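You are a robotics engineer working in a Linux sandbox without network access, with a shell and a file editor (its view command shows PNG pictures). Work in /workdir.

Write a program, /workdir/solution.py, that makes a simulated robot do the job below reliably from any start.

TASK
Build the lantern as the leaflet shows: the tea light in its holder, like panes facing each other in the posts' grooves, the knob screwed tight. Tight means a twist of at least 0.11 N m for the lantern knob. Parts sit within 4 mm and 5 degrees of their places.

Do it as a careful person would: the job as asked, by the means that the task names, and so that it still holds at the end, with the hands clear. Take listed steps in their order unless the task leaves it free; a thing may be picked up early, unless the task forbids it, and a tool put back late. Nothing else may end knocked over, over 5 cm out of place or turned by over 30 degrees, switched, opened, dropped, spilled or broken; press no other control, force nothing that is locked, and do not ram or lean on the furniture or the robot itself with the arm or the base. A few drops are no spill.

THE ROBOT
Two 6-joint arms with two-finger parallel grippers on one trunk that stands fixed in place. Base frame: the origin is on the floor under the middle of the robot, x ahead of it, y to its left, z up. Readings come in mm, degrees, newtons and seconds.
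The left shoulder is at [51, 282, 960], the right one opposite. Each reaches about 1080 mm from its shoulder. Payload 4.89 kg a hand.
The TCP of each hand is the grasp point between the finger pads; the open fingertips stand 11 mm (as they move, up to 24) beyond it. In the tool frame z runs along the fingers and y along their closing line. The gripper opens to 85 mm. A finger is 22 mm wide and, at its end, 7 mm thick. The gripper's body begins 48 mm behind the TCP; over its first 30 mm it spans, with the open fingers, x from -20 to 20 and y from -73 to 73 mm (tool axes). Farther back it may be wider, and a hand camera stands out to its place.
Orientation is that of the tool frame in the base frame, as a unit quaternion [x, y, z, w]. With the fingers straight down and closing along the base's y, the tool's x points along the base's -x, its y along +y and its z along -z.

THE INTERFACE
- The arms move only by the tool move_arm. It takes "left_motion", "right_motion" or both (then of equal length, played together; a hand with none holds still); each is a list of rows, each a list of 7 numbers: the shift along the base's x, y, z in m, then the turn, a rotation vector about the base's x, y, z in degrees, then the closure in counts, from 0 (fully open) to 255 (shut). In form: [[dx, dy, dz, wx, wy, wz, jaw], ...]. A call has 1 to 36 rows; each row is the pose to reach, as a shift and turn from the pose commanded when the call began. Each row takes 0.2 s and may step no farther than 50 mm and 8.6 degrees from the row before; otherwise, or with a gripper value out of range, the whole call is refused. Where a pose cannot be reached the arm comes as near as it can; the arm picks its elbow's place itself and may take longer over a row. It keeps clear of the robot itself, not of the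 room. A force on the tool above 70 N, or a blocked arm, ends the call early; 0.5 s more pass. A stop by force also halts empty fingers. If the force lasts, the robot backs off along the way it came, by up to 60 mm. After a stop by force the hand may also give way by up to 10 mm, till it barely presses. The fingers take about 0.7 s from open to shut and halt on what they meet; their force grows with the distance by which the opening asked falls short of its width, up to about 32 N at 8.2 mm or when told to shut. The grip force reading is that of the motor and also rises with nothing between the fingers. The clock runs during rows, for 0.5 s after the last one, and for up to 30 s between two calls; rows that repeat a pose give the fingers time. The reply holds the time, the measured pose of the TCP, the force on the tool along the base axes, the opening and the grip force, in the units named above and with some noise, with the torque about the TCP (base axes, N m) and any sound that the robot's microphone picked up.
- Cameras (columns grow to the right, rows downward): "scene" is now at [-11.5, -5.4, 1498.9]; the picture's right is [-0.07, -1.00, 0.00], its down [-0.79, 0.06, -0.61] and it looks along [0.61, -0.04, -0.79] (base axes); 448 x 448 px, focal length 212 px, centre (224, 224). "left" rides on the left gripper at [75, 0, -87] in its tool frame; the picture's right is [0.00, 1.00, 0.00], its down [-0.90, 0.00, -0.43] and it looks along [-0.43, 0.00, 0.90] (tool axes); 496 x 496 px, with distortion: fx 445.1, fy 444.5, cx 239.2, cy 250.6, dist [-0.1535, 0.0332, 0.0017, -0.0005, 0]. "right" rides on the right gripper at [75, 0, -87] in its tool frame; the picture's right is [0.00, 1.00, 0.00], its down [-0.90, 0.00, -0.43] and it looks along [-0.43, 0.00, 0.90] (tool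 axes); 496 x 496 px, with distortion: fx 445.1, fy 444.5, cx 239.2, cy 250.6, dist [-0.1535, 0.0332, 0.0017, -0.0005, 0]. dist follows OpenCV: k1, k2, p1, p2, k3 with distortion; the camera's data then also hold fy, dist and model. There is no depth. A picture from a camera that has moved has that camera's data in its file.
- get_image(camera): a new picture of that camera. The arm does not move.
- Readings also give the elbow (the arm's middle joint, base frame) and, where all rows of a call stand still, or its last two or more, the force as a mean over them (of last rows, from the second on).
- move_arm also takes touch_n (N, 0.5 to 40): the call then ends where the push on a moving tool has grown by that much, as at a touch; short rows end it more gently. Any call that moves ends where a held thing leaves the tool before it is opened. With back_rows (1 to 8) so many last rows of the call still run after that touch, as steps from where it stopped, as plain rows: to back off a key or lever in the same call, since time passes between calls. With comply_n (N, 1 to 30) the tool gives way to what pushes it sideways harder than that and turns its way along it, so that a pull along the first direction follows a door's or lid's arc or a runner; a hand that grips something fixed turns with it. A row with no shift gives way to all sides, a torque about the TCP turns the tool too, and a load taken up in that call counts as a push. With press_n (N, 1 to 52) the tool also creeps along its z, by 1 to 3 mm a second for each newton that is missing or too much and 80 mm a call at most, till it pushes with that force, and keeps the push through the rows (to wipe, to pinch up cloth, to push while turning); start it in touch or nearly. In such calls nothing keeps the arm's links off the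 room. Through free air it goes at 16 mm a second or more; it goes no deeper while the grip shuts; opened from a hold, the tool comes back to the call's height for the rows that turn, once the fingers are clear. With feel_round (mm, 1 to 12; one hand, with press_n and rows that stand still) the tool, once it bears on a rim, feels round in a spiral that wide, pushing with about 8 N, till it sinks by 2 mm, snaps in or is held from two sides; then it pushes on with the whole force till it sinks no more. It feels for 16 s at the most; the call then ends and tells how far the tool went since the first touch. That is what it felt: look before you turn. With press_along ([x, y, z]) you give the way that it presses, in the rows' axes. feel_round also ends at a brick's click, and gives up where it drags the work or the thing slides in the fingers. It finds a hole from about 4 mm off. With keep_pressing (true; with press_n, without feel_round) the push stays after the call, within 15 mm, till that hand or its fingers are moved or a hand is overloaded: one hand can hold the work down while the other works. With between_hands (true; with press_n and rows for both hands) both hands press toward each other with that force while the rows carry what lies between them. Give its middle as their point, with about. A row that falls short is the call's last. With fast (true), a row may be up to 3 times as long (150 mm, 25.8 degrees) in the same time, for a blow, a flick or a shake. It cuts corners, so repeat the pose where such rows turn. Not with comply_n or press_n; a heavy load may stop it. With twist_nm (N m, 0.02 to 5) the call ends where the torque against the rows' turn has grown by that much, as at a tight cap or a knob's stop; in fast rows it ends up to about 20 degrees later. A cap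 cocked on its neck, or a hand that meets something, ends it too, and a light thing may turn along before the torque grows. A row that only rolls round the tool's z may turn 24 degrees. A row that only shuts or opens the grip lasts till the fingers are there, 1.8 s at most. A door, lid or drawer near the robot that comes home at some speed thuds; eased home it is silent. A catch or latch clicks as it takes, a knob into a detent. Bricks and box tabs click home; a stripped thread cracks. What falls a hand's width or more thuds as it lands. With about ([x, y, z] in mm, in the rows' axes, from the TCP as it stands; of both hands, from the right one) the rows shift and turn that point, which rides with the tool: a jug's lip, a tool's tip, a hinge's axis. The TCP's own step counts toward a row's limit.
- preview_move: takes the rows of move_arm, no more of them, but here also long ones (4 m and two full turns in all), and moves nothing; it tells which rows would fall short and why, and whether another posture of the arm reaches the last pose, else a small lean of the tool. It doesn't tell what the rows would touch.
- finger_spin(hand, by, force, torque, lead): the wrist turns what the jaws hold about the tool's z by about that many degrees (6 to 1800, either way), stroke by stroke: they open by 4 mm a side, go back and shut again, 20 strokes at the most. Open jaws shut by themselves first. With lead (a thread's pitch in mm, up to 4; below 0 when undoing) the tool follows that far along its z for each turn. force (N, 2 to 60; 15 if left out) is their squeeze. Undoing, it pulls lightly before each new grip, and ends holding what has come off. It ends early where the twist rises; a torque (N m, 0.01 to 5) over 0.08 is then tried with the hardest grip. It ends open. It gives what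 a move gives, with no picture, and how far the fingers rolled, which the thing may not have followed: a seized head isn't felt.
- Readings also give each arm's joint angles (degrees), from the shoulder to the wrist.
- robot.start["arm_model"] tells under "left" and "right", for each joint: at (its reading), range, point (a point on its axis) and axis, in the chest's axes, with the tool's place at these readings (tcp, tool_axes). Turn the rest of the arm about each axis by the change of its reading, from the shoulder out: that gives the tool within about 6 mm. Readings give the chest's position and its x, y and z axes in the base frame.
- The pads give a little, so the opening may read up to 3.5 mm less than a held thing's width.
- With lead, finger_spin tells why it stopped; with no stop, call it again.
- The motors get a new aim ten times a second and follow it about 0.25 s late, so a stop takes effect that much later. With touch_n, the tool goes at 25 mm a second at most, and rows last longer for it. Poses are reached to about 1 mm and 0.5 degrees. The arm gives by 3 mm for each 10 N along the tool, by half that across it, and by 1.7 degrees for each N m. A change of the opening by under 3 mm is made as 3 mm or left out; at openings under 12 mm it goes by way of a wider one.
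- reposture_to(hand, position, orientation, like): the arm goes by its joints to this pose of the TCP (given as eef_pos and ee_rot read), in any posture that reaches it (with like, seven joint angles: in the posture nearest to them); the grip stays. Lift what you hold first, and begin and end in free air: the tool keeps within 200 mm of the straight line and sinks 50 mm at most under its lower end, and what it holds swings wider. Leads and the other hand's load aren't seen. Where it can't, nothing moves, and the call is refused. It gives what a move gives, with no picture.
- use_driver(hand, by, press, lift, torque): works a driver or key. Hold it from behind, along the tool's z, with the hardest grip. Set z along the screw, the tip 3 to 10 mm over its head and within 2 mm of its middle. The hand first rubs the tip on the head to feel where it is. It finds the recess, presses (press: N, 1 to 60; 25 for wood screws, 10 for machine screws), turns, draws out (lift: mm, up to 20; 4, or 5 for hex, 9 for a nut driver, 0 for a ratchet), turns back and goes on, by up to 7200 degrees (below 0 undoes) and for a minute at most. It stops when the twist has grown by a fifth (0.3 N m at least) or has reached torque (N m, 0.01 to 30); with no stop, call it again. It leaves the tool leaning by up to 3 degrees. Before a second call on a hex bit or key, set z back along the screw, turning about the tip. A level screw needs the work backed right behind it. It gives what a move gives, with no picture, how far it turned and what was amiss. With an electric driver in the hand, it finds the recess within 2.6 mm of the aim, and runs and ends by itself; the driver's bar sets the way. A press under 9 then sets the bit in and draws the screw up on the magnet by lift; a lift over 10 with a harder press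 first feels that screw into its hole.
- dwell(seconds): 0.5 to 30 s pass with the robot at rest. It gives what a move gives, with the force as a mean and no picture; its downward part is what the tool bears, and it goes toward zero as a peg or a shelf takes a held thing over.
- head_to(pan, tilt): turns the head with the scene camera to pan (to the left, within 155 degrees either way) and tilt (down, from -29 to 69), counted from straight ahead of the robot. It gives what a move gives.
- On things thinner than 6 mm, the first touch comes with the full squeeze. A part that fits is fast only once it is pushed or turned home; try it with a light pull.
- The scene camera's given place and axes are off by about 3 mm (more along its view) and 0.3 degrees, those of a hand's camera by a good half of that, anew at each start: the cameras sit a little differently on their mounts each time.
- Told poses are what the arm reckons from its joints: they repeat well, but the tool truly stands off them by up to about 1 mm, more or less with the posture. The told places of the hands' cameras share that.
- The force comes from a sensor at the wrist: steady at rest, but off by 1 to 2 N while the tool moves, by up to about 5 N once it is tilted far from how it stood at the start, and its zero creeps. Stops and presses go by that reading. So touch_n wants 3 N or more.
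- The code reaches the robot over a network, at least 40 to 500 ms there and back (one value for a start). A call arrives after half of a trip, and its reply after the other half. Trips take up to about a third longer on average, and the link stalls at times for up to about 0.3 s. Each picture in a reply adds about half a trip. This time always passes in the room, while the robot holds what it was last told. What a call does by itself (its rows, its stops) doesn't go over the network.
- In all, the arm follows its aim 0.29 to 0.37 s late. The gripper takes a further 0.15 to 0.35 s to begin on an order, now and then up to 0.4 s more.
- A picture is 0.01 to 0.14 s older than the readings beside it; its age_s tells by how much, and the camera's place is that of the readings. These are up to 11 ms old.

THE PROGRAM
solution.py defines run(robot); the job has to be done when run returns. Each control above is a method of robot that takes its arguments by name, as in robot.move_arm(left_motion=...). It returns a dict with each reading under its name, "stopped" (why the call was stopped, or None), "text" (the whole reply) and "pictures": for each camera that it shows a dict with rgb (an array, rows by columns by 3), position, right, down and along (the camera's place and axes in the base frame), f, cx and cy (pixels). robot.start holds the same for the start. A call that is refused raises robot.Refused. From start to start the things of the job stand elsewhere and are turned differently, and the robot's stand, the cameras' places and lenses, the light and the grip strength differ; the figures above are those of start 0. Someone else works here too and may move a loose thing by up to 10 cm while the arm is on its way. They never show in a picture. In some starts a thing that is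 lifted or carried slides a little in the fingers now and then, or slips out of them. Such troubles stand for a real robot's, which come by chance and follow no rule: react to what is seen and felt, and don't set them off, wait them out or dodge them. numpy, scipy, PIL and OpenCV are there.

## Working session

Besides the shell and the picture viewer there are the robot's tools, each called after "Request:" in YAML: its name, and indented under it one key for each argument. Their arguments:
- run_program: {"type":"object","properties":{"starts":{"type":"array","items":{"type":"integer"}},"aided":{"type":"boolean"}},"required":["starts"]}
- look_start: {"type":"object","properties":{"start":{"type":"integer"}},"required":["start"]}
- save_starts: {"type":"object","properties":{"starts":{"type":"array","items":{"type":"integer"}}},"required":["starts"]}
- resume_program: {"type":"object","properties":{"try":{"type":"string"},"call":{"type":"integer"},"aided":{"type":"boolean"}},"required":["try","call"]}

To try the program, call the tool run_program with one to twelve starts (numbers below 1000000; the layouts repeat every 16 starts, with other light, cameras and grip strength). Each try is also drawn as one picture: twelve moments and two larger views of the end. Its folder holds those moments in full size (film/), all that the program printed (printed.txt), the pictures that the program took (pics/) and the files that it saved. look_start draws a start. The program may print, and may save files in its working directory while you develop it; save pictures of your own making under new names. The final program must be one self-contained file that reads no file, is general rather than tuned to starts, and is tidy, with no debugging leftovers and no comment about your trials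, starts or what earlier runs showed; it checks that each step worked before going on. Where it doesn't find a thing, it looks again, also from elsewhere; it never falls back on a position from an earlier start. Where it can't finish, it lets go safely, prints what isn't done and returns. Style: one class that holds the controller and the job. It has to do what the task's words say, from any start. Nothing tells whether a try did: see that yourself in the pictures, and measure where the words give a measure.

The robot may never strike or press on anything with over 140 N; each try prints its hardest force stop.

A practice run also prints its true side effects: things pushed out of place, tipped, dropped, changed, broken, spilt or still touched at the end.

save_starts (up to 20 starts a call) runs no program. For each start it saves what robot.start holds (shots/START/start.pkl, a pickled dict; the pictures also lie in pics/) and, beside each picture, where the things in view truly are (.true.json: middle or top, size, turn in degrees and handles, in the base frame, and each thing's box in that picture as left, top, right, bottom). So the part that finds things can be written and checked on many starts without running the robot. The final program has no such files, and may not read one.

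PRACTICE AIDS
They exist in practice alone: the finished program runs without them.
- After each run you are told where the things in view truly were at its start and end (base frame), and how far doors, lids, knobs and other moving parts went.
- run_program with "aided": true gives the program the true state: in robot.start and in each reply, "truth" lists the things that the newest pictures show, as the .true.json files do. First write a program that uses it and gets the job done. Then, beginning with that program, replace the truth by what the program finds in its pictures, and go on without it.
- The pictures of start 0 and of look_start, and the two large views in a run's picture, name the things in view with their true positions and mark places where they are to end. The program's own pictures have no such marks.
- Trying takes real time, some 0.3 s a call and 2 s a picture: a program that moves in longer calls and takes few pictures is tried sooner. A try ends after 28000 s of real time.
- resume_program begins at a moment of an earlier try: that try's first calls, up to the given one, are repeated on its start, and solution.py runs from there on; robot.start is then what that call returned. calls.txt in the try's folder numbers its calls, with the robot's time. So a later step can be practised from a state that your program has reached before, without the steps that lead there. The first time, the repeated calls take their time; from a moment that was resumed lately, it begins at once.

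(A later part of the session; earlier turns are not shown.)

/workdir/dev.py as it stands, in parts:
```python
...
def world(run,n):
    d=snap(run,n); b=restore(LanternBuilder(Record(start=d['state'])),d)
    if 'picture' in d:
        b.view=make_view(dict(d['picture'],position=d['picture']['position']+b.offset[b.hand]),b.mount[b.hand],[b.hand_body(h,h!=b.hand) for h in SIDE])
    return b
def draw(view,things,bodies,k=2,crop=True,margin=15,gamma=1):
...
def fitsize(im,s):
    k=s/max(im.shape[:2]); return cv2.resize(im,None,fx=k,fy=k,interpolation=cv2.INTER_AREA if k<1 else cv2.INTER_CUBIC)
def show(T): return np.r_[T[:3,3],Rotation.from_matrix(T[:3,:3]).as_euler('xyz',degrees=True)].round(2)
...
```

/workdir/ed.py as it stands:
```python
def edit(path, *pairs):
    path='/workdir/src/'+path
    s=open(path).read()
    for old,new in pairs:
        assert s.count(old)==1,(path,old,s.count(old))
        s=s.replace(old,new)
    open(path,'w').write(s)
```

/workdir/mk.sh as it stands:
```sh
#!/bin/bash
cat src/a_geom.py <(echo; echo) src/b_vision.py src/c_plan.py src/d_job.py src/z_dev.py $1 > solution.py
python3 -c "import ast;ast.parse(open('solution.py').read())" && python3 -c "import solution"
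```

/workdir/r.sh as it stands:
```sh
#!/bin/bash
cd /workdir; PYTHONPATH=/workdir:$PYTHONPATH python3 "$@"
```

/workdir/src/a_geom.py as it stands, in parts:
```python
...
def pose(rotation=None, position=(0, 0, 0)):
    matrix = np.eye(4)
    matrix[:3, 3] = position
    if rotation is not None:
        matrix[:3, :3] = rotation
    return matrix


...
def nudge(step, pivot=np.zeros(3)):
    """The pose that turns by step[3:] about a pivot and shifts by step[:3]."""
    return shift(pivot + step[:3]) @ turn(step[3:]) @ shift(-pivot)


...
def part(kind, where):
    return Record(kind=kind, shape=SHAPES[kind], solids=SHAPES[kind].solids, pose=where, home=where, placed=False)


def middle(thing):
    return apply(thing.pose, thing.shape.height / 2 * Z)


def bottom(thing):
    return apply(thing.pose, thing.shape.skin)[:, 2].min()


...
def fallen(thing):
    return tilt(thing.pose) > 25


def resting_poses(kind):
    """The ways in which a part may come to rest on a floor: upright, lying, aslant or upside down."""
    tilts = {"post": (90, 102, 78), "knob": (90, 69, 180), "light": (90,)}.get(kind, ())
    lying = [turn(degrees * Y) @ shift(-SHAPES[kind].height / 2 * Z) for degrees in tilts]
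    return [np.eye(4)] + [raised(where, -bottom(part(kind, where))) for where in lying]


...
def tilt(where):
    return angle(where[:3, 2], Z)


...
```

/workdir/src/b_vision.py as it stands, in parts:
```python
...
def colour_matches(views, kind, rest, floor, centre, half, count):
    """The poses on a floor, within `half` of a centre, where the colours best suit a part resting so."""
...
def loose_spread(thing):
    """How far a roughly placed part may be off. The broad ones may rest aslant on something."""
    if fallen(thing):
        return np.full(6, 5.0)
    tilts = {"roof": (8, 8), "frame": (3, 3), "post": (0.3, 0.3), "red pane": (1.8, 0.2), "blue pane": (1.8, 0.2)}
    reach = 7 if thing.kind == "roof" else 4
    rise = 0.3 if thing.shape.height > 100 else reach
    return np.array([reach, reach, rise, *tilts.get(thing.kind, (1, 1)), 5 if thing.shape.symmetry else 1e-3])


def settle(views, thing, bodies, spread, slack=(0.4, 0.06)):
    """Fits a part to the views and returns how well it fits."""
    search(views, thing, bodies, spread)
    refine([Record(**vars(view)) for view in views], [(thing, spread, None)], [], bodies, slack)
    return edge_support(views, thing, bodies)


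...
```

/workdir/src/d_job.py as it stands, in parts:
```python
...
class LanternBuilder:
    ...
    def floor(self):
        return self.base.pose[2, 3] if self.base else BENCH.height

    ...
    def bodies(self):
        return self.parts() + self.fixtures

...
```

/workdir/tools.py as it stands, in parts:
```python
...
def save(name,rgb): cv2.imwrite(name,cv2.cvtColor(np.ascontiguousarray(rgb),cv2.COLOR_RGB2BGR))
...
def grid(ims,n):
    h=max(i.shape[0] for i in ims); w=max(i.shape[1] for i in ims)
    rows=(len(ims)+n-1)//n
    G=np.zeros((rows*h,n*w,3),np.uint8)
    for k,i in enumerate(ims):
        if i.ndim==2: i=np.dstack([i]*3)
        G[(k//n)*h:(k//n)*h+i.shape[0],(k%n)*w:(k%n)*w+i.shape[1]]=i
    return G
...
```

```bash
cd /workdir && sed -n 1,330p src/d_job.py
```

```text
# ---------------------------------------------------------------- the job

KIT = {"frame": 1, "roof": 1, "holder": 1, "light": 1, "knob": 1, "red pane": 2, "blue pane": 2, "post": 4}
BENCH = Record(centre=np.array([750.0, -100.0]), height=770.0)
FREE_DEPTH = 245.0
TWIST = 0.18
FIRM_SPREAD = np.array([0.8, 0.5, 0.5, 0.3, 1.2, 0.4])
SLID_SPREAD = np.array([5, 0.7, 7, 0.5, 6, 0.5])
GRIP_GUESSES = ([(0, FIRM_SPREAD)] + [(slide, SLID_SPREAD) for slide in (0, 9, 16)]
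                + [(0, SLID_SPREAD * (2.5, 1, 2.5, 1, 2.5, 1))])
BUILT_SPREAD = np.array([0.6, 0.6, 0.2, 0.2, 0.2, 1.0])
SEATED_SPREAD = np.array([1.5, 1.5, 1.5, 0.6, 0.6, 2.0])
CLOSE_SLACK = (0.12, 0.02)


class LanternBuilder:
    """One hand works at a time; the other is parked, or watches from the side while a part is set in."""

    def __init__(self, robot):
        self.robot = robot
        self.state = robot.start
        self.mount = {hand: np.eye(4) for hand in SIDE}
        self.offset = {hand: np.zeros(3) for hand in SIDE}
        self.aim = {hand: self.told(hand) for hand in SIDE}
        self.jaw = dict.fromkeys(SIDE, 0)
        self.hand = "right"
        self.base = None
        self.kit, self.fixtures = [], []
        self.held, self.grip = None, None
        self.surveyed = False

    # ------------------------------------------------------------ what is known

    def told(self, hand):
        return pose(Rotation.from_quat(self.state[f"{hand}_ee_rot"]).as_matrix(), self.state[f"{hand}_eef_pos"])

    def tool(self):
        """The working hand's pose, corrected by what its camera last saw of the base."""
        return shift(self.offset[self.hand]) @ self.told(self.hand)

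    def commanded(self):
        return shift(self.offset[self.hand]) @ self.aim[self.hand]

    def gap(self):
        return self.state[f"{self.hand}_finger_gap"]

    def holding(self):
        if self.held is None:
            return False
        width = STYLES[self.held.kind].width
        return max(1.0, width - 3.5) < self.gap() < width + 2

    def hand_body(self, hand, whole=True):
        model = gripper(round(self.state[f"{hand}_finger_gap"]))
        return body(model.solids if whole else model.fingers, shift(self.offset[hand]) @ self.told(hand))

    def floor(self):
        return self.base.pose[2, 3] if self.base else BENCH.height

    def parts(self):
        return ([self.base] if self.base else []) + self.kit

    def the(self, kind):
        return next(thing for thing in self.kit if thing.kind == kind)

    def some(self, name, placed):
        """The parts with that word in their kind that are already built in, or that are still loose."""
        return [thing for thing in self.kit if name in thing.kind and thing.placed == placed]

    def bodies(self):
        return self.parts() + self.fixtures

    def obstacles(self, moving=None):
        """What the hand must keep off: other parts, the bench, and what stands behind the board."""
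        floor, (x, y) = self.floor(), self.base.pose[:2, 3] if self.base else BENCH.centre
        back = max([FREE_DEPTH] + [thing.pose[0, 3] + 30 - x for thing in self.kit])
        top = min(0.0, bottom(moving) - floor) if moving else 0.0
        room = [box(600, 900, -100, top if self.surveyed else POST + 15),
                solid(rectangle(100, 900, -20, back + 95), rectangle(100, 900, 280, back + 180))]
        return [other for other in self.bodies() if other is not moving] + [body(room, shift((x, y, floor)))]

    # ------------------------------------------------------------ moving

    def track_held(self):
        if self.held:
            self.held.pose = self.tool() @ self.grip

    def call(self, control, **arguments):
        """Runs one of the robot's controls and takes in its readings."""
        try:
            reply = control(**arguments)
        except self.robot.Refused as refusal:
            raise RuntimeError(f"the robot refused a call ({refusal})") from refusal
        self.state = {**self.state, **reply}
        self.track_held()
        return reply

    def follow(self, path, **options):
        """Moves the working hand through the poses. Returns why it was stopped, if it was."""
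        hand = self.hand
        path = [shift(-self.offset[hand]) @ tool for tool in path]
        for first in range(0, len(path), 22):
            aim, stretch = self.aim[hand], path[first:first + 22]
            rows = [[*(tool[:3, 3] - aim[:3, 3]) / 1000, *turn_between(aim, tool), self.jaw[hand]]
                    for tool in stretch]
            reply = self.call(self.robot.move_arm, **{f"{hand}_motion": np.array(rows).tolist()}, **options)
            self.aim[hand] = self.told(hand) if reply["stopped"] else stretch[-1]
            if "left the tool" in (reply["stopped"] or ""):
                raise RuntimeError("a part slipped out of the fingers")
            if reply["stopped"]:
                return reply["stopped"]
        return None

    def move(self, *corners, step=40.0):
        """Moves through free air by way of the corners."""
        corners = [self.commanded(), *corners]
        path = [drawn_in(self.hand, tool) for a, b in zip(corners, corners[1:])
                for tool in glide(self.hand, a, b, step)]
        stopped = self.follow(path)
        if stopped or norm(self.tool()[:3, 3] - path[-1][:3, 3]) > 8:
            raise RuntimeError(f"the {self.hand} hand did not get through")

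    def lift(self, height, step=8.0):
        self.move(raised(self.commanded(), height), step=step)

    def sink(self, way, force, step):
        """Goes slowly down, and tells whether something was touched on the way."""
        start = self.commanded()
        return self.follow(glide(self.hand, start, raised(start, -way), step), touch_n=force) is not None

    def travel(self, goal):
        points = gripper_skin(round(self.gap()))
        if self.held:
            points = np.vstack([points, apply(self.grip, self.held.shape.skin)])
        obstacles = self.obstacles(self.held) + [self.hand_body(OTHER[self.hand])]
        corners = plan_route(self.hand, self.commanded(), goal, points, obstacles, self.floor() + 80)
        if corners is None:
            raise RuntimeError(f"there is no free way for the {self.hand} hand")
        self.move(*corners[1:])

    def set_gap(self, gap):
        jaw = round(np.interp(gap, [0, 11.2, 35.2, 60.5, 85], [255, 220, 150, 75, 0]))
        if jaw != self.jaw[self.hand]:
            self.jaw[self.hand] = jaw
            self.follow([self.commanded()])

    @contextmanager
    def other_hand(self):
        """Lets the idle hand stand in as the working one."""
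        hand, held = self.hand, self.held
        self.hand, self.held = OTHER[hand], None
        try:
            yield
        finally:
            self.hand, self.held = hand, held

    def use(self, hand):
        """Makes a hand the working one, and parks the other out of its way."""
        self.hand = hand
        with self.other_hand():
            park = shift((430, 430 * SIDE[self.hand], 1100)) @ DOWN
            if norm(self.tool()[:3, 3] - park[:3, 3]) > 10:
                self.travel(park)
            self.set_gap(85)

    # ------------------------------------------------------------ looking

    def look(self):
        picture = self.call(self.robot.get_image, camera=self.hand)["pictures"][self.hand]
        picture = dict(picture, position=picture["position"] + self.offset[self.hand])
        return make_view(picture, self.mount[self.hand], [self.hand_body(hand, hand != self.hand) for hand in SIDE])

    def look_at(self, target, distances, cost=lambda tool: 0):
        """Takes a picture of a point from the free place that costs least."""
        wish = pointing(0, -10)

        def total(tool):
            return cost(tool) + strain(self.hand, [tool]) + norm(turn_between(wish, tool)) / 10

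        for tool in sorted(vantages(target, distances), key=total):
            if reachable(self.hand, tool) and hand_clearance(tool, [85], self.obstacles()) > 12:
                self.travel(tool)
                self.set_gap(85)
                return self.look()
        raise RuntimeError("there is no place to look from")

    def watch(self, thing):
        """Brings the idle hand's camera to where it sees a part and the base from the side."""
        busy = body([drum(135, -400, 30)], self.commanded())
        with self.other_hand():
            for tool in side_vantages(self.hand, (middle(thing) + middle(self.base)) / 2):
                if reachable(self.hand, tool) and hand_clearance(tool, [85], self.obstacles() + [busy]) > 15:
                    self.travel(tool)
                    break

    def look_twice(self, near):
        """Pictures from both hands, set right by the base and by what is built on it.

        They also tell how far the working hand, near a point, is off its told place.
        """
        with self.other_hand():
            side = self.look()
        own = self.look()
        told = own.camera
        built = [thing for kind in ("post", "frame", "roof") for thing in self.some(kind, True)]
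        register(side, [self.base] + built, self.bodies(), [1, 1, 1, 0.05, 0.05, 0.1])
        refine([own, side], [(thing, BUILT_SPREAD, None) for thing in built], [self.base], self.bodies(), (0.6, 0.05))
        self.offset[self.hand] += apply(own.camera @ inverse(told), near) - near
        self.track_held()
        for view in (own, side):
            view.told = view.camera @ inverse(view.mount)
        return [own, side]

    # ------------------------------------------------------------ finding the parts

    def find_base(self):
        views = []
        for x, y in ((0, 0), (80, -150), (-80, 150), (0, -300), (80, 100)):
            views.append(self.look_at(np.r_[BENCH.centre + (x, y), BENCH.height], [460]))
            found = detect(views, "base", 1, [], [], BENCH.height, BENCH.centre, (250, 350))
            if found and found[0].merit > 1.1:
                self.base = found[0]
                self.base.pose = min(alike(self.base.pose, 90), key=lambda where: -where[0, 0])
                self.fixtures = [body([box(77, 40, 0, 22), box(40, 77, 0, 22)], self.base.pose)]
                return
        raise RuntimeError("the base was not found")

    def calibrate(self):
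        """Looks at the base from all round, to learn how the camera sits on the working hand."""
        views, tools = [], []

        def sameness(tool):
            return -min([norm(turn_between(tool, other)) for other in tools] + [65])

        for distance in (300, 260, 330, 260, 300, 260):
            views.append(self.look_at(apply(self.base.pose, BASE_TOP * Z), [distance, distance + 50], sameness))
            tools.append(self.tool())
        seen = part("base", self.base.pose)
        search(views[:1], seen, [], np.array([4, 4, 3, 0.3, 0.3, 1]))
        for view in views[1:]:
            register(view, [seen], [], [3, 3, 3, 0.1, 0.1, 0.4])
        for _ in range(2):
            self.mount[self.hand] = self.mount[self.hand] @ refine(
                views, [(seen, [5, 5, 5, 0.3, 0.3, 1], None)], [], [], (0.2, 0.03), (2, 0.25))
            for view in views:
                view.mount = self.mount[self.hand]
        if edge_support(views, seen, []) < FAIR_FIT:
            raise RuntimeError(f"the {self.hand} camera could not be calibrated")
        return seen

    def missing(self):
        counts = {kind: count - sum(thing.kind == kind for thing in self.kit) for kind, count in KIT.items()}
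        return {kind: count for kind, count in counts.items() if count}

    def take_stock(self, views):
        for kind, count in self.missing().items():
            self.kit += detect(views, kind, count, self.parts(), self.fixtures, self.floor(),
                               self.base.pose[:2, 3] + (40, 0), (260, 480))

    def survey(self):
        """Calibrates both cameras and finds the parts of the kit."""
        self.use("left")
        self.use("right")
        self.find_base()
        views = []
        for hand, spots in (("right", ((50, 0), (50, -170), (50, -330), (170, -230))),
                            ("left", ((50, 130), (50, 290)))):
            self.use(hand)
            seen = self.calibrate()
            if hand == "right":
                self.base.pose = seen.pose
            self.offset[hand] += middle(self.base) - middle(seen)
            views += [self.look_at(self.base.pose[:3, 3] + (*spot, 0), [430]) for spot in spots]
        self.take_stock(views)
        for spot in itertools.product((110, -30), (250, 0, -280), (0,)):
            if self.missing():
                self.use("left" if spot[1] > 0 else "right")
                views.append(self.look_at(self.base.pose[:3, 3] + spot, [380]))
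                self.take_stock(views)
        if self.missing():
            raise RuntimeError(f"not found: {', '.join(self.missing())}")
        for thing in self.kit:
            if rack_depth(thing):
                settle(views, thing, self.bodies() + racks(self.kit, self.floor()), loose_spread(thing) * CLOSER)
            thing.home = stance(thing)
        self.fixtures += racks(self.kit, self.floor())
        self.surveyed = True

    def sight(self, thing, share):
        """Looks at a loose part once more, and follows it if it is still about where it was."""
        seen = part(thing.kind, thing.pose)
        others = [other for other in self.bodies() if other is not thing]
        spread = loose_spread(thing) * (share, share, 0.1 * share, 1, 1, share)
        if settle([self.look()], seen, others, spread, CLOSE_SLACK) < FAIR_FIT:
            raise RuntimeError(f"the {thing.kind} is not where it was")
        thing.pose = seen.pose

    def ledges(self, thing):
        """The heights of the base and of what is built on it, if a part may have dropped onto them."""
        if thing.pose[2, 3] < self.floor() + 10 or norm(thing.pose[:2, 3] - self.base.pose[:2, 3]) > 160:
            return []
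        tops = [apply(other.pose, other.shape.height * Z)[2] for other in [self.base] + self.some("", True)]
        return sorted({tops[0], max(tops)})

    def look_past(self, spot, others):
        """Takes a picture of a spot from where the other parts hide little of it."""
        def cost(tool):
            eye = (tool @ CAMERA)[:3, 3]
            return 3 * hidden(eye, spot + circle(50, 0, 8), others).sum() + norm(eye - spot) / 10

        return self.look_at(spot, [380, 500], cost)

    def find_again(self, thing):
        """Looks for a part that is no longer where it was, first nearby and then all round."""
        self.use(self.hand)
        views, others = [], [other for other in self.parts() if other is not thing]
        ledges, last = self.ledges(thing), np.r_[thing.pose[:2, 3], self.floor()]
        rise = (ledges[-1] - self.floor()) / 2 if ledges else 0
        nearby = [(0, 0, rise), (-40, 70, rise), (40, -70, rise)]
        for spot in last + np.vstack([nearby, circle(160, 0, 8) @ turn(90 * Z)[:3, :3]]):
            views.append(self.look_past(spot, others))
            places = [(self.floor(), spot[:2], (200, 200))] + [(z, self.base.pose[:2, 3], (66, 66)) for z in ledges]
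            found = [match.pose for rest in resting_poses(thing.kind) for place in places if len(views) > 1
                     for match in detect(views[-3:], thing.kind, 1, others, self.fixtures, *place, rest)
                     if match.pose[0, 3] < self.base.pose[0, 3] + FREE_DEPTH + 40]
            if found:
                best_of(views[-3:], thing, self.bodies(), found)
                if thing.kind == "post" and fallen(thing):
                    thing.pose = min(thing.pose, end_for_end(thing),
                                     key=lambda where: norm(where[:3, 3] - thing.home[:3, 3]))
```

```bash
cd /workdir && sed -n 330,625p src/d_job.py; cat src/z_dev.py tmp/q6.py
```

```text
                                     key=lambda where: norm(where[:3, 3] - thing.home[:3, 3]))
                return
        raise RuntimeError(f"the {thing.kind} is lost")

    def locate(self, thing, target):
        """Finds a part that was let go: at the target if it was over it, or else on the bench."""
        if norm(thing.pose[:2, 3] - target[:2, 3]) < 10:
            views = self.look_twice(middle(thing))
            spread = SEATED_SPREAD if target[2, 3] > self.floor() + 3 else loose_spread(thing)
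            for guess in (thing.pose, target):
                thing.pose = guess
                if settle(views, thing, self.bodies(), spread, CLOSE_SLACK) > FAIR_FIT:
                    tell_sides(views, thing, self.bodies())
                    return
        self.find_again(thing)

    # ------------------------------------------------------------ carrying a part

    def take(self, thing, plan):
        """Takes hold of a part and lifts it."""
        opening = STYLES[thing.kind].opening
        self.use(plan.hand)
        self.set_gap(opening)
        tips = apply(stance(thing) @ plan.grasp, gripper_skin(opening))[:, 2].min()
        above = apply(thing.pose, thing.shape.skin)[:, 2].max() - tips + 8
        for height, share in ((above + 50, 1.0), (above, 0.5)):
            self.travel(drawn_in(self.hand, raised(stance(thing) @ plan.grasp, height)))
            self.sight(thing, share)
        if thing.pose[2, 3] < self.floor() + 3 and not fallen(thing) and not sits(thing, thing.home):
            thing.home = stance(thing)
        self.move(raised(stance(thing) @ plan.grasp, above))
        if self.sink(above, 5, step=3.0):
            raise RuntimeError(f"the fingers met something on their way to the {thing.kind}")
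        self.sight(thing, 0.3)
        self.set_gap(0)
        error = inverse(self.tool()) @ thing.pose @ plan.grasp
        self.held, self.grip = thing, shift(error[:3, 3] * (1, 0, 1)) @ inverse(plan.grasp)
        if not self.holding():
            raise RuntimeError(f"the fingers missed the {thing.kind}")
        self.lift(35)

    def check_grip(self):
        """Measures how the held part lies in the fingers, for it may have slid."""
        thing = self.held
        views = self.look_twice(thing.pose[:3, 3])
        tool = self.tool()
        pads, best = tool @ shift(8 * Z), None
        for slide, spread in GRIP_GUESSES:
            thing.pose = raised(tool @ self.grip, -slide)
            search(views, thing, self.bodies(), spread, pads)
            refine([Record(**vars(view)) for view in views], [(thing, FIRM_SPREAD, pads)], [], self.bodies(),
                   CLOSE_SLACK)
            fit = Record(support=edge_support(views, thing, self.bodies()), grip=inverse(tool) @ thing.pose)
            if best is None or fit.support > best.support + 0.03:
                best = fit
            if best.support > 0.93:
                break
        if best.support < GOOD_FIT or not self.holding():
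            raise RuntimeError(f"the {thing.kind} is not well in the fingers")
        self.grip = best.grip
        self.track_held()
        return best.support

    def hover(self, wanted):
        """Brings the held part to a pose as exactly as the arm can."""
        goal = wanted @ inverse(self.grip)
        for _ in range(4):
            self.move(raised(goal, 3), goal, step=15.0)
            miss = wanted[:3, 3] - self.held.pose[:3, 3]
            if norm(miss[:2]) < 0.5:
                break
            goal = shift(0.6 * miss) @ goal
        if norm(miss[:2]) > 1.5:
            raise RuntimeError(f"the {self.hand} hand does not reach the place")

    def lower(self, target, depth):
        """Lowers the held part, slowly at the mouth and at the seat, till it bears."""
        for height, step in ((depth - 7, 1.0), (10, 4.0), (-7, 1.0)):
            way = self.held.pose[2, 3] - target[2, 3] - height
            if way > 0.5 and self.sink(way, 4 + step / 2, step):
                break

    def insert(self, target, depth):
        """Sets the held part into its place, trying round about it if it catches on the rim."""
        self.use(self.hand)
        self.travel(drawn_in(self.hand, raised(target, depth + 28) @ inverse(self.grip)))
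        self.watch(self.held)
        self.check_grip()
        self.move(raised(target, depth + 12) @ inverse(self.grip), step=15.0)
        self.check_grip()
        for miss in np.vstack([np.zeros((2, 3)), circle(0.9, 0, 4), circle(1.8, 0, 6)]):
            self.hover(shift(miss) @ raised(target, depth + 4))
            self.lower(target, depth)
            self.check_grip()
            height = self.held.pose[2, 3] - target[2, 3]
            if height < np.clip(depth / 2, 2, 3):
                return
            self.lift(depth + 6 - height)
        raise RuntimeError(f"the {self.held.kind} would not go in")

    def set_back(self):
        """Returns a part that is still held to where it stood, or else sets it on what is below it."""
        with suppress(RuntimeError):
            if self.holding() and hand_clearance(self.held.home @ inverse(self.grip), [self.gap()],
                                                 self.obstacles(self.held)) > -2:
                self.lift(20)
                self.insert(self.held.home, rack_depth(self.held))
                return
        with suppress(RuntimeError):
            if self.holding():
                self.sink(self.held.pose[2, 3] - self.floor() + 15, 5, step=3.0)

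    def carry(self, thing, plan):
        """Takes a part to the plan's target, lets go, and finds out where it then is."""
        try:
            self.take(thing, plan)
            self.insert(plan.target, plan.depth)
        except RuntimeError as trouble:
            print(f"Starting on the {thing.kind} again: {trouble}.")
            self.set_back()
        self.held = None
        self.set_gap(STYLES[thing.kind].opening)
        self.lift(50, step=15.0)
        self.locate(thing, plan.target)

    # ------------------------------------------------------------ choosing the ways

    def slots(self, thing):
        """The places where such a part can stand: where it or its like stood."""
        return [other.home for other in self.kit if other.shape.height == thing.shape.height]

    def easiest_way(self, thing, targets, slots):
        """The cost of the easiest way to the targets and its first leg: straight there, or to one of the slots."""
        obstacles, depth = self.obstacles(thing), STYLES[thing.kind].depth
        direct = plan_transfer(thing, targets, obstacles, depth)
        cost = direct.cost if direct else 1000
        ways = [Record(cost=cost, plan=direct, awkward=cost > 90)]
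        for stop in stopovers(thing, slots) if cost > 60 else []:
            clear = [other for other in obstacles if norm(other.pose[:3, 3] - stop[0][:3, 3]) > 5]
            first = plan_transfer(thing, stop, clear, rack_depth(thing))
            second = first and plan_transfer(part(thing.kind, first.target), targets, clear, depth)
            if second:
                ways.append(Record(cost=20 + first.cost + second.cost, plan=first, awkward=True))
        return min(ways, key=lambda way: way.cost)

    def bring(self, thing, targets):
        """Brings a part to one of the targets. After a mishap it begins anew from where the part is."""
        for _ in range(7):
            free = [slot for slot in self.slots(thing)
                    if all(norm(other.pose[:3, 3] - slot[:3, 3]) > 10 for other in self.kit)]
            way = self.easiest_way(thing, targets, free)
            if way.plan:
                self.carry(thing, way.plan)
            elif thing.kind == "post" and fallen(thing):
                thing.pose = end_for_end(thing)
            else:
                raise RuntimeError(f"the {thing.kind} is out of reach")
            if any(sits(thing, target) for target in targets):
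                return
        raise RuntimeError(f"the {thing.kind} could not be set in")

    def fit(self, thing, targets):
        self.bring(thing, targets)
        thing.placed = True

    def assign(self, things, places, allowed=lambda order: True):
        """Pairs parts with places (each a list of poses) so that the hands have the easiest work.

        The far side comes first. Awkward parts wait till others have left their slots free.
        """
        ways = [[self.easiest_way(thing, targets, self.slots(thing)) for targets in places] for thing in things]
        orders = filter(allowed, itertools.permutations(range(len(places))))
        order = min(orders, key=lambda order: sum(row[k].cost for row, k in zip(ways, order)))
        turns = sorted(range(len(things)), key=lambda n: (ways[n][order[n]].awkward, -places[order[n]][0][0, 3]))
        return [(things[n], order[n]) for n in turns]

    # ------------------------------------------------------------ the leaflet's steps

    def set_holder(self):
        self.fit(self.the("holder"), alike(raised(self.base.pose, BASE_TOP), 0))

    def set_light(self):
        self.fit(self.the("light"), alike(raised(self.base.pose, BASE_TOP + HOLDER_FLOOR), 0))

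    def bring_knob_near(self):
        """Moves the knob to where another part stood, if the built lantern would bar the way to it."""
        knob, style = self.the("knob"), STYLES["knob"]
        roof = part("roof", raised(self.base.pose, SOCKET_FLOOR + POST - POCKET + FRAME - PLUG))
        obstacles = self.obstacles(knob) + [roof, body([box(66, 66, 0, SOCKET_FLOOR + POST)], self.base.pose)]
        targets = alike(raised(roof.pose, CAP_TOP + THREAD), 0)

        def cost(where):
            plan = plan_transfer(part("knob", where), targets, obstacles, style.depth)
            return plan.cost if plan else 1000

        spot = min((thing.home for thing in self.some("", True)), key=cost)
        if cost(knob.pose) > cost(spot) + 25:
            self.bring(knob, alike(spot, 0))

    def set_posts(self):
        self.bring_knob_near()
        places = [[self.base.pose @ shift(socket + SOCKET_FLOOR * Z) @ turn(90 * k * Z)]
                  for k, socket in enumerate(SOCKETS)]
        for post, k in self.assign(self.some("post", False), places):
            self.fit(post, places[k])

    def post_tops(self):
        """The tops of the placed posts, in the order of the sockets."""
        tops = [apply(post.pose, POST * Z) for post in self.some("post", True)]
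        return np.array([min(tops, key=lambda top: norm(top - socket)) for socket in apply(self.base.pose, SOCKETS)])

    def pane_place(self, side):
        a, b = self.post_tops()[[side, (side + 1) % 4]]
        yaw = np.degrees(np.arctan2(b[1] - a[1], b[0] - a[0]))
        return alike(shift(np.r_[(a + b)[:2] / 2, self.floor() + BASE_TOP]) @ turn(yaw * Z), 180)

    def set_panes(self):
        panes = sorted(self.some("pane", False), key=lambda pane: pane.kind)
        places = [self.pane_place(side) for side in range(4)]
        for pane, side in self.assign(panes, places, lambda order: (order[0] - order[1]) % 2 == 0):
            self.fit(pane, self.pane_place(side))

    def set_frame(self):
        centre = np.r_[self.post_tops().mean(0)[:2], self.floor() + SOCKET_FLOOR + POST - POCKET]
        self.fit(self.the("frame"), alike(pose(self.base.pose[:3, :3], centre), 90))

    def set_roof(self):
        self.fit(self.the("roof"), alike(raised(upright(self.the("frame").pose), FRAME - PLUG), 90))

    def set_knob(self):
        self.fit(self.the("knob"), alike(raised(upright(self.the("roof").pose), CAP_TOP + THREAD), 0))

    def knob_height(self):
        """How far the knob stands above its seat on the roof."""
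        knob = self.the("knob")
        views = self.look_twice(middle(knob))
        if settle(views, knob, self.bodies(), np.array([1, 1, 1.5, 0.3, 0.3, 1e-3]), CLOSE_SLACK) < FAIR_FIT:
            raise RuntimeError("the knob is not seen on its stud")
        return (inverse(self.the("roof").pose) @ knob.pose)[2, 3] - CAP_TOP

    def spin(self, degrees):
        """Turns the knob with the fingers. Tells whether the twist rose to that of a tight knob."""
        reply = self.call(self.robot.finger_spin, hand=self.hand, by=degrees, force=15, torque=TWIST,
                          lead=PITCH * float(np.sign(degrees)))
        self.aim[self.hand] = self.told(self.hand)
        self.jaw[self.hand] = None
        self.set_gap(STYLES["knob"].opening)
        return "torque asked for" in (reply["stopped"] or "")

    def tighten_knob(self):
        """Screws the knob down till it is on its seat and has twice running resisted the full twist."""
        knob, roof = self.the("knob"), self.the("roof")
        plan = plan_transfer(knob, [stance(knob)], self.obstacles(knob), 0, lean=0)
        if plan is None:
            raise RuntimeError("the knob is out of reach")
        self.use(plan.hand)
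        self.set_gap(STYLES["knob"].opening)
        self.travel(drawn_in(self.hand, raised(stance(knob) @ plan.grasp, 45)))
        self.watch(knob)
        self.knob_height()
        stops, square = 0, roof.pose
        for _ in range(12):
            self.move(stance(knob) @ plan.grasp, step=9.0)
            resisted = self.spin(540)
            seated = self.knob_height() < 1.5
            if resisted and not seated:
                self.spin(-300)
            stops = stops + 1 if resisted and seated else 0
            if stops == 2:
                break
        self.lift(60, step=15.0)
        if stops < 2:
            raise RuntimeError("the knob did not come tight")
        self.knob_height()
        if not sits(roof, square):
            raise RuntimeError("the roof has turned with the knob")

    def build(self):
        steps = [("finding the parts", self.survey), ("the holder", self.set_holder),
                 ("the tea light", self.set_light), ("the posts", self.set_posts), ("the panes", self.set_panes),
                 ("the top frame", self.set_frame), ("the roof", self.set_roof), ("the knob", self.set_knob),
                 ("tightening the knob", self.tighten_knob)]
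        try:
            while steps:
                steps[0][1]()
                steps.pop(0)
            print("The lantern is built.")
        except RuntimeError as trouble:
            print(f"Stopped, as {trouble}. Not done: {', '.join(name for name, _ in steps)}.")
        for hand in (OTHER[self.hand], self.hand):
            with suppress(RuntimeError):
                self.use(hand)


import pickle, time, traceback
np.set_printoptions(suppress=True, precision=2, linewidth=170)
def show(T): return np.r_[T[:3,3],Rotation.from_matrix(T[:3,:3]).as_euler('xyz',degrees=True)].round(2)
T0 = time.time()
def LOG(*a):
    with open('log.txt','a') as f: print(*a, file=f)
class Counting:
    def __init__(self, robot, count=0): self.r = robot; self.count = count; self.start = robot.start; self.Refused = robot.Refused
    def __getattr__(self, name):
        def call(**k):
            self.count += 1
            reply = getattr(self.r, name)(**k)
            heard = [l for l in reply['text'].split('\n') if 'sound' in l or 'heard' in l]
            if heard or (reply.get('stopped') and 'as much as was asked' not in reply['stopped']): LOG('   !!', self.count, reply.get('stopped'), heard)
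            return reply
        return call
_settle = settle
def settle(*a, **k):
    settle.last = _settle(*a, **k); return settle.last
class Dev(LanternBuilder):
    n = 0
    def note(self, *a): LOG(f"[{self.state['clock']:.0f}] c{self.robot.count} v{self.n}", *a)
    def mark(self, name):
        pickle.dump(self.snapshot(), open(name + '.pkl', 'wb')); self.note('== mark', name, 'real', round(time.time() - T0))
    def snapshot(self):
        return dict(hand=self.hand, mount=dict(self.mount), offset={k: v.copy() for k, v in self.offset.items()}, base=self.base and self.base.pose,
                    kit=[(t.kind, t.pose, t.home, t.placed) for t in self.kit], fixtures=[([s.corners for s in f.solids], f.pose) for f in self.fixtures],
                    held=next((k for k, t in enumerate(self.kit) if t is self.held), None), grip=self.grip, aim=dict(self.aim), jaw=dict(self.jaw),
                    state={k: v for k, v in self.state.items() if k != 'pictures'}, count=self.robot.count, surveyed=self.surveyed)
    def look(self):
        v = super().look()
        self.n += 1
        d = self.snapshot(); d['picture'] = self.state['pictures'][self.hand]
        pickle.dump(d, open(f'v{self.n:03d}.pkl', 'wb'))
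        return v
    def look_twice(self, near):
        o = self.offset[self.hand].copy(); r = super().look_twice(near); self.doff = self.offset[self.hand] - o; return r
    def sight(self, thing, share):
        p = thing.pose
        try: super().sight(thing, share)
        finally: self.note('sight', thing.kind, round(settle.last, 2), show(thing.pose) - show(p))
    def take(self, thing, plan):
        self.mark(f'take{self.robot.count:03d}')
        self.note('plan', thing.kind, plan.hand, round(plan.cost), show(thing.pose @ plan.grasp), show(plan.target))
        self.target = plan.target
        try: super().take(thing, plan)
        finally: self.note('gap', self.gap(), self.state[self.hand + '_gripper_force'], self.state[self.hand + '_eef_pos'])
    def check_grip(self):
        g = self.grip; s = None
        try: s = super().check_grip(); return s
        finally: self.note('grip', s and round(s, 2), show(shift(-8 * Z) @ self.grip @ inverse(g) @ shift(8 * Z)), 'off', self.doff, 'at', show(inverse(self.target) @ self.tool() @ self.grip))
    def insert(self, target, depth):
        self.target = target; super().insert(target, depth)
    def lower(self, target, depth):
        a = self.held.pose[:3, 3] - target[:3, 3]; super().lower(target, depth)
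        self.note('tap from', a, 'to', self.held.pose[:3, 3] - target[:3, 3], self.state[self.hand + '_ft_force'])
    def set_back(self):
        self.note('MISHAP', traceback.format_exc().strip().split('\n')[-1], self.gap(), self.state[self.hand + '_eef_pos']); self.mark(f'mishap{self.robot.count:03d}'); super().set_back()
    def find_again(self, thing):
        p = thing.pose; super().find_again(thing); self.note('FOUND', thing.kind, show(thing.pose), 'moved', thing.pose[:3, 3] - p[:3, 3])
    def locate(self, thing, target):
        super().locate(thing, target); self.note('placed', thing.kind, round(settle.last, 2), show(inverse(target) @ thing.pose))
    def knob_height(self):
        h = None
        try: h = super().knob_height(); return h
        finally: self.note('knob', h and round(h, 2), round(settle.last, 2), 'roof', show(inverse(self.base.pose) @ self.the('roof').pose))
    def spin(self, d):
        r = super().spin(d); self.note('spin', self.state.get('fingers rolled'), r); return r
def marked(name):
    def step(self): getattr(LanternBuilder, name)(self); self.mark(name)
    setattr(Dev, name, step)
for _n in ('survey','set_holder','set_light','set_posts','set_panes','set_frame','set_roof','set_knob','tighten_knob'): marked(_n)
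def restore(b, d):
    if isinstance(d, str): d = pickle.load(open(d, 'rb'))
    b.state = {**d['state'], **b.state}; b.hand=d['hand']; b.mount=dict(d['mount']); b.offset={k:v.copy() for k,v in d['offset'].items()}; b.aim=dict(d['aim']); b.jaw=dict(d['jaw'])
    b.base=part('base',d['base']) if d['base'] is not None else None
    if 'kit' not in d: d['kit']=[(k,p,p,False) for k,p in d['loose']]+[(k,p,p,True) for k,p in d['placed']]
    b.kit=[part(k,p) for k,p,_,_ in d['kit']]
    for t,(_,_,h,p) in zip(b.kit,d['kit']): t.home=h; t.placed=p
    b.fixtures=[body([solid(c) for c in cs],p) for cs,p in d['fixtures']]
    b.held=b.kit[d['held']] if d['held'] is not None else None; b.grip=d['grip']; b.surveyed=d.get('surveyed',True)
    if hasattr(b.robot,'count'): b.robot.count=d.get('count',0)
    return b
from dev import *
import sys
sheet(sys.argv[1],[int(x) for x in sys.argv[2:]],size=330,cols=4)
```

```bash
cd /workdir && ./r.sh tmp/q6.py 027_start152 99 100 101 102 103 104 105 106 && cat dev.py | head -80
```

```text
from tools import *
import time, glob
for f in ('a_geom','b_vision','c_plan','d_job','z_dev'): exec(compile(open(f'/workdir/src/{f}.py').read(),f,'exec'))
def rundir(run): return sorted(glob.glob(f'/workdir/runs/{run}*'))[-1]
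def hands_of(r,own):
    out=[]
    for h in ('left','right'):
        t,R=toolpose(r,h); g=gripper(round(r[h+'_finger_gap']))
        out.append(Record(pose=pose(R,t),solids=g.fingers if h==own else g.solids))
    return out
def xview(run,n,own,mount=np.eye(4)):
    p,r,_=xp(run,n); return make_view(p,mount,hands_of(r,own))
def snap(run,n): return pickle.load(open(f'{rundir(run)}/'+(f'v{n:03d}.pkl' if isinstance(n,int) else n+'.pkl'),'rb'))
def world(run,n):
    d=snap(run,n); b=restore(LanternBuilder(Record(start=d['state'])),d)
    if 'picture' in d:
        b.view=make_view(dict(d['picture'],position=d['picture']['position']+b.offset[b.hand]),b.mount[b.hand],[b.hand_body(h,h!=b.hand) for h in SIDE])
    return b
def draw(view,things,bodies,k=2,crop=True,margin=15,gamma=1):
    im=up((255*(view.image/255)**gamma).astype(np.uint8),k); allp=[]
    for t in things:
        f=edges_in_view(view,t,bodies,3)
        if not f: continue
        m,w=nearest_edges(f,1.0); px=project(view,f.points)[0]; allp.append(px)
        for (u,v),a,b in zip(px,m,w):
            cv2.circle(im,(int(((u+.5)*k-.5)*16),int(((v+.5)*k-.5)*16)),12,(0,255,0) if abs(a)<1.2 and b>.2 else (255,0,255),-1,cv2.LINE_AA,4)
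    if crop and allp:
        a=np.vstack(allp); lo=np.maximum(a.min(0)-margin,0).astype(int)*k; hi=(a.max(0)+margin).astype(int)*k
        im=im[lo[1]:hi[1],lo[0]:hi[0]]
    return np.ascontiguousarray(im[::-1,::-1])
def fitsize(im,s):
    k=s/max(im.shape[:2]); return cv2.resize(im,None,fx=k,fy=k,interpolation=cv2.INTER_AREA if k<1 else cv2.INTER_CUBIC)
def show(T): return np.r_[T[:3,3],Rotation.from_matrix(T[:3,:3]).as_euler('xyz',degrees=True)].round(2)
def sheet(run,ns,size=280,cols=4,marks=False,out='tmp/a.png'):
    ims=[]
    for n in ns:
        b=world(run,n)
        im=fitsize(draw(b.view,b.parts() if marks else [],b.bodies(),k=2,crop=False),size)
        cv2.putText(im,str(n),(3,14),0,.5,(255,255,0),1); ims.append(im)
    save(out,grid(ims,cols))
from scipy.optimize import minimize
def fitdims(views,make,x0,T,bodies=()):
    def cost(x):
        t=Record(shape=Record(edges=np.vstack(make(x)[0]),barrels=make(x)[1]),solids=T.solids,pose=T.pose)
        s=[]
        for v in views:
            f=edges_in_view(v,t,list(bodies),1)
            if f: s.append(np.sqrt(f.contrast[:,2]))
        return -np.concatenate(s).mean()
    x0=np.array(x0,float)
    r=minimize(cost,x0,method='Nelder-Mead',options=dict(initial_simplex=np.vstack([x0,x0+np.eye(len(x0))*.5]),xatol=.02,fatol=1e-3))
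    return r.x.round(2),round(r.fun,2)
def wrap(d): return (d+180)%360-180
```

View /workdir/tmp/a.png

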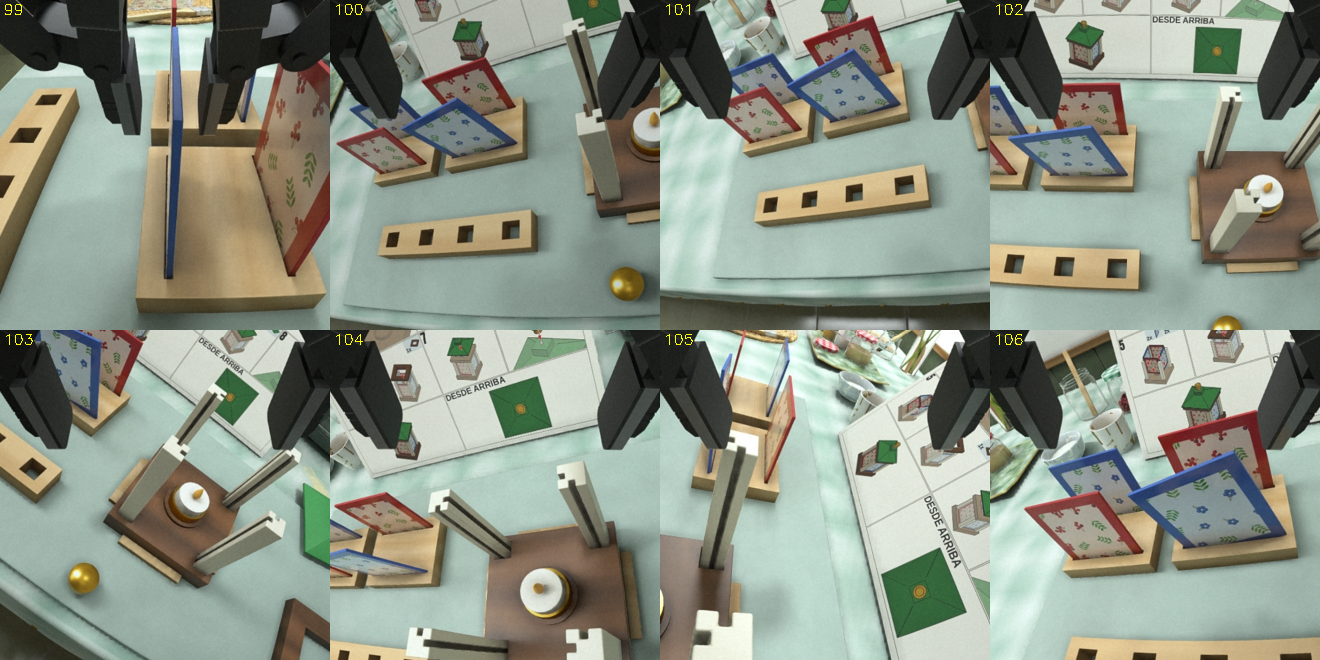

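```bash
cd /workdir && cat > tmp/q20.py <<'E'
from dev import *
run='027_start152'
ws=[world(run,n) for n in (100,101,102)]
b=ws[-1]; views=[w.view for w in ws]
th=[t for t in b.kit if t.kind=='blue pane' and t.pose[2,3]>800][0]
print(show(th.pose),show(th.home), b.floor())
others=[o for o in b.bodies() if o is not th]
for rest in resting_poses(th.kind):
    print(colour_matches(views,th.kind,rest,b.floor(),th.pose[:2,3],(200,200),10).__len__())
    for c,w in colour_matches(views,th.kind,rest,b.floor(),th.pose[:2,3],(200,200),10): print(round(c,2),show(w))
for sp in ([6,4,8,4,10,3],):
  for a in (0,10,-10):
    t=part(th.kind,nudge(np.r_[0,0,abs(a)*.8,a*th.home[:3,1]],middle(part(th.kind,th.home)))@th.home)
    s=settle(views,t,others,np.array(sp,float))
    print(a,s,show(inverse(th.home)@t.pose),middle(t),bottom(t))
    if s>.7: best=t
save('tmp/a.png',grid([fitsize(draw(v,[best],others),420) for v in views],3))
E
./r.sh tmp/q20.py
```

```text
[853.9   31.41 937.79  -0.16   0.33  89.97] [865.69  49.98 769.31   0.     0.    90.02] 769.3645755633842
10
0.52 [911.9  134.41 769.36   0.     0.    37.5 ]
0.4 [866.9   59.41 769.36   0.     0.    97.5 ]
0.38 [932.9  191.41 769.36   0.     0.    90.  ]
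0.32 [863.9   26.41 769.36   0.     0.    37.5 ]
0.31 [953.9  212.41 769.36   0.     0.    97.5 ]
0.27 [986.9  185.41 769.36   0.     0.    30.  ]
0.27 [842.9   14.41 769.36   0.     0.    22.5 ]
0.27 [884.9   50.41 769.36   0.     0.    52.5 ]
0.26 [947.9  125.41 769.36   0.     0.    82.5 ]
0.25 [917.9  101.41 769.36   0.     0.    82.5 ]
0 0.8957124804673575 [-5.2  -0.24  8.43 -3.22 12.19 -0.95] [863.16  55.9  828.97] 768.310398603114
10 0.8957255694749494 [-5.2  -0.24  8.43 -3.22 12.2  -0.95] [863.16  55.9  828.97] 768.3118880593789
-10 0.41974587485114767 [15.25  6.72 12.53  1.7  -9.96 -0.97] [860.37  56.12 833.52] 774.006934784686
```

```bash
cd /workdir && cp -r src tmp/src_v5 && cat > tmp/p1.py <<'E'
from ed import edit
edit('a_geom.py',
('''    """The ways in which a part may come to rest on a floor: upright, lying, aslant or upside down."""
    tilts = {"post": (90, 102, 78), "knob": (90, 69, 180), "light": (90,)}.get(kind, ())
''','''    """The ways in which a part may come to rest: upright, lying, aslant, upside down or askew in its slot."""
    tilts = {"post": (90, 102, 78), "knob": (90, 69, 180), "light": (90,),
             "red pane": (12, -12), "blue pane": (12, -12)}.get(kind, ())
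'''))
edit('b_vision.py',
('''    if fallen(thing):
        return np.full(6, 5.0)
    tilts''','''    if fallen(thing) or "pane" in thing.kind and tilt(thing.pose) > 6:
        return np.full(6, 5.0)
    tilts'''))
E
cat ed.py; ./r.sh tmp/p1.py; cat tmp/q10.py; cat e9.py e10.py e11.py e6.py
```

```text
def edit(path, *pairs):
    path='/workdir/src/'+path
    s=open(path).read()
    for old,new in pairs:
        assert s.count(old)==1,(path,old,s.count(old))
        s=s.replace(old,new)
    open(path,'w').write(s)
from dev import *
cases=[('023_start95',24,'down'),('023_start95',95,'side'),('023_start95',98,'side'),('023_start89',24,'side'),('023_start89',40,'?'),('023_start89',149,'side'),('023_start94',25,'up'),('022_start92',175,'up'),('022_start93',184,'side'),
('018_start87',166,'up'),('018_start120',45,'up'),('017_start84',155,'up'),('017_start83',46,'up'),('017_start81',254,'up'),('015_start71',166,'up'),('014_start56',46,'up')]
import re
from multiprocessing import Pool
def go(c):
    run,n,truth=c
    l=[x for x in open(rundir(run)+'/log.txt') if f'v{n} FOUND knob' in x][0]
    p=np.array(re.search(r'knob \[(.*?)\]',l).group(1).split(),float)
    b=world(run,n); views=[world(run,n-1).view,b.view]; k=b.the('knob'); others=[o for o in b.parts() if o is not k]
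    out=f'{run} {n} {truth}\n'
    for rest in resting_poses("knob"):
        t=time.time()
        f=detect(views,'knob',1,others,b.fixtures,b.floor() if p[2]<900 else p[2],p[:2],(200,200) if p[2]<900 else (66,66),rest)
        out+=f'   {tilt(rest):.0f} '+(f'{f[0].merit:.2f} sup {edge_support(views,f[0],others+b.fixtures):.2f} ev {np.sum(edge_hits(views,f[0],others+b.fixtures)-.6):.1f} mid {middle(f[0]).round(1)} tilt {tilt(f[0].pose):.0f}' if f else '-')+f' {time.time()-t:.1f}s\n'
    return out
with Pool(4) as P: print(''.join(P.map(go,cases)))
class Dropper(Dev):
    drops = []
    def insert(self, target, depth):
        if self.drops and self.drops[0][0] in self.held.kind and target[2, 3] > self.floor() + 3:
            _, x, y = self.drops.pop(0)
            self.travel(drawn_in(self.hand, shift((x, y, 0)) @ raised(target, depth + 28) @ inverse(self.grip)))
            kind, held = self.held.kind, self.held
            self.held = None; self.set_gap(STYLES[kind].opening); self.follow([self.commanded()] * 4); self.set_gap(0); self.held = held
            self.note('DROPPED', kind, x, y)
            raise RuntimeError('dropped for the test')
        super().insert(target, depth)
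class Tumbler(Dev):
    drop = None
    def insert(self, target, depth):
        if self.drop is not None:
            where, self.drop = self.drop, None
            self.travel(drawn_in(self.hand, where @ inverse(self.grip)))
            held = self.held
            self.held = None; self.set_gap(STYLES[held.kind].opening); self.follow([self.commanded()] * 6); self.set_gap(0); self.held = held
            self.note('DROPPED', held.kind)
            raise RuntimeError('dropped for the test')
        super().insert(target, depth)
def run(robot):
    b = Tumbler(Counting(robot)); b.survey()
    r = np.random.default_rng(int(np.asarray(robot.start['pictures']['scene']['rgb']).sum()))
    for kind in ('knob', 'knob', 'light', 'holder', 'knob'):
        t = b.the(kind); home = t.home
        b.drop = shift(b.base.pose[:3, 3] + (r.uniform(-20, 40), r.uniform(-110, -95), r.uniform(60, 110))) @ turn(r.uniform(-25, 25) * X) @ turn(r.uniform(-25, 0) * Y) @ pose(home[:3, :3])
        try: b.bring(t, alike(home, 0)); print(kind, 'back')
        except RuntimeError as e: print('FAILED', kind, e)
    b.mark('end')
def run(robot):
    b = Dev(Counting(robot)); b.survey()
    k = b.the('knob'); home = k.home
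    spot = shift(b.base.pose[:3, 3] + (-10, -125, 0))
    spots = [shift(b.base.pose[:3, 3] + (x, y, 0)) for x in (-100, -50, 0, 50, 100) for y in (-120, -170, -220, 120)]
    spot = max(spots, key=lambda s: min(norm(s[:2, 3] - t.pose[:2, 3]) - (70 if t.kind in ('roof', 'frame', 'base') or 'pane' in t.kind else 25) for t in b.parts() if t is not k))
    lying = [w for h in alike(spot, 30) for w in alike(h @ resting_poses('knob')[1], 0)]
    try:
        b.bring(k, alike(spot, 0))
        b.carry(k, plan_transfer(k, lying, b.obstacles(k), 0))
        b.carry(k, plan_transfer(k, alike(spot @ resting_poses('knob')[3], 0), b.obstacles(k), 0))
        b.mark('down'); print('down', show(k.pose))
        k.pose = shift((20, 20, 0)) @ spot
        b.bring(k, alike(home, 0)); print('back', show(k.pose))
    except RuntimeError as e: print('FAILED', e)
    b.mark('end')
def run(robot):
    b = Dev(Counting(robot)); b.build(); b.mark('end')
```

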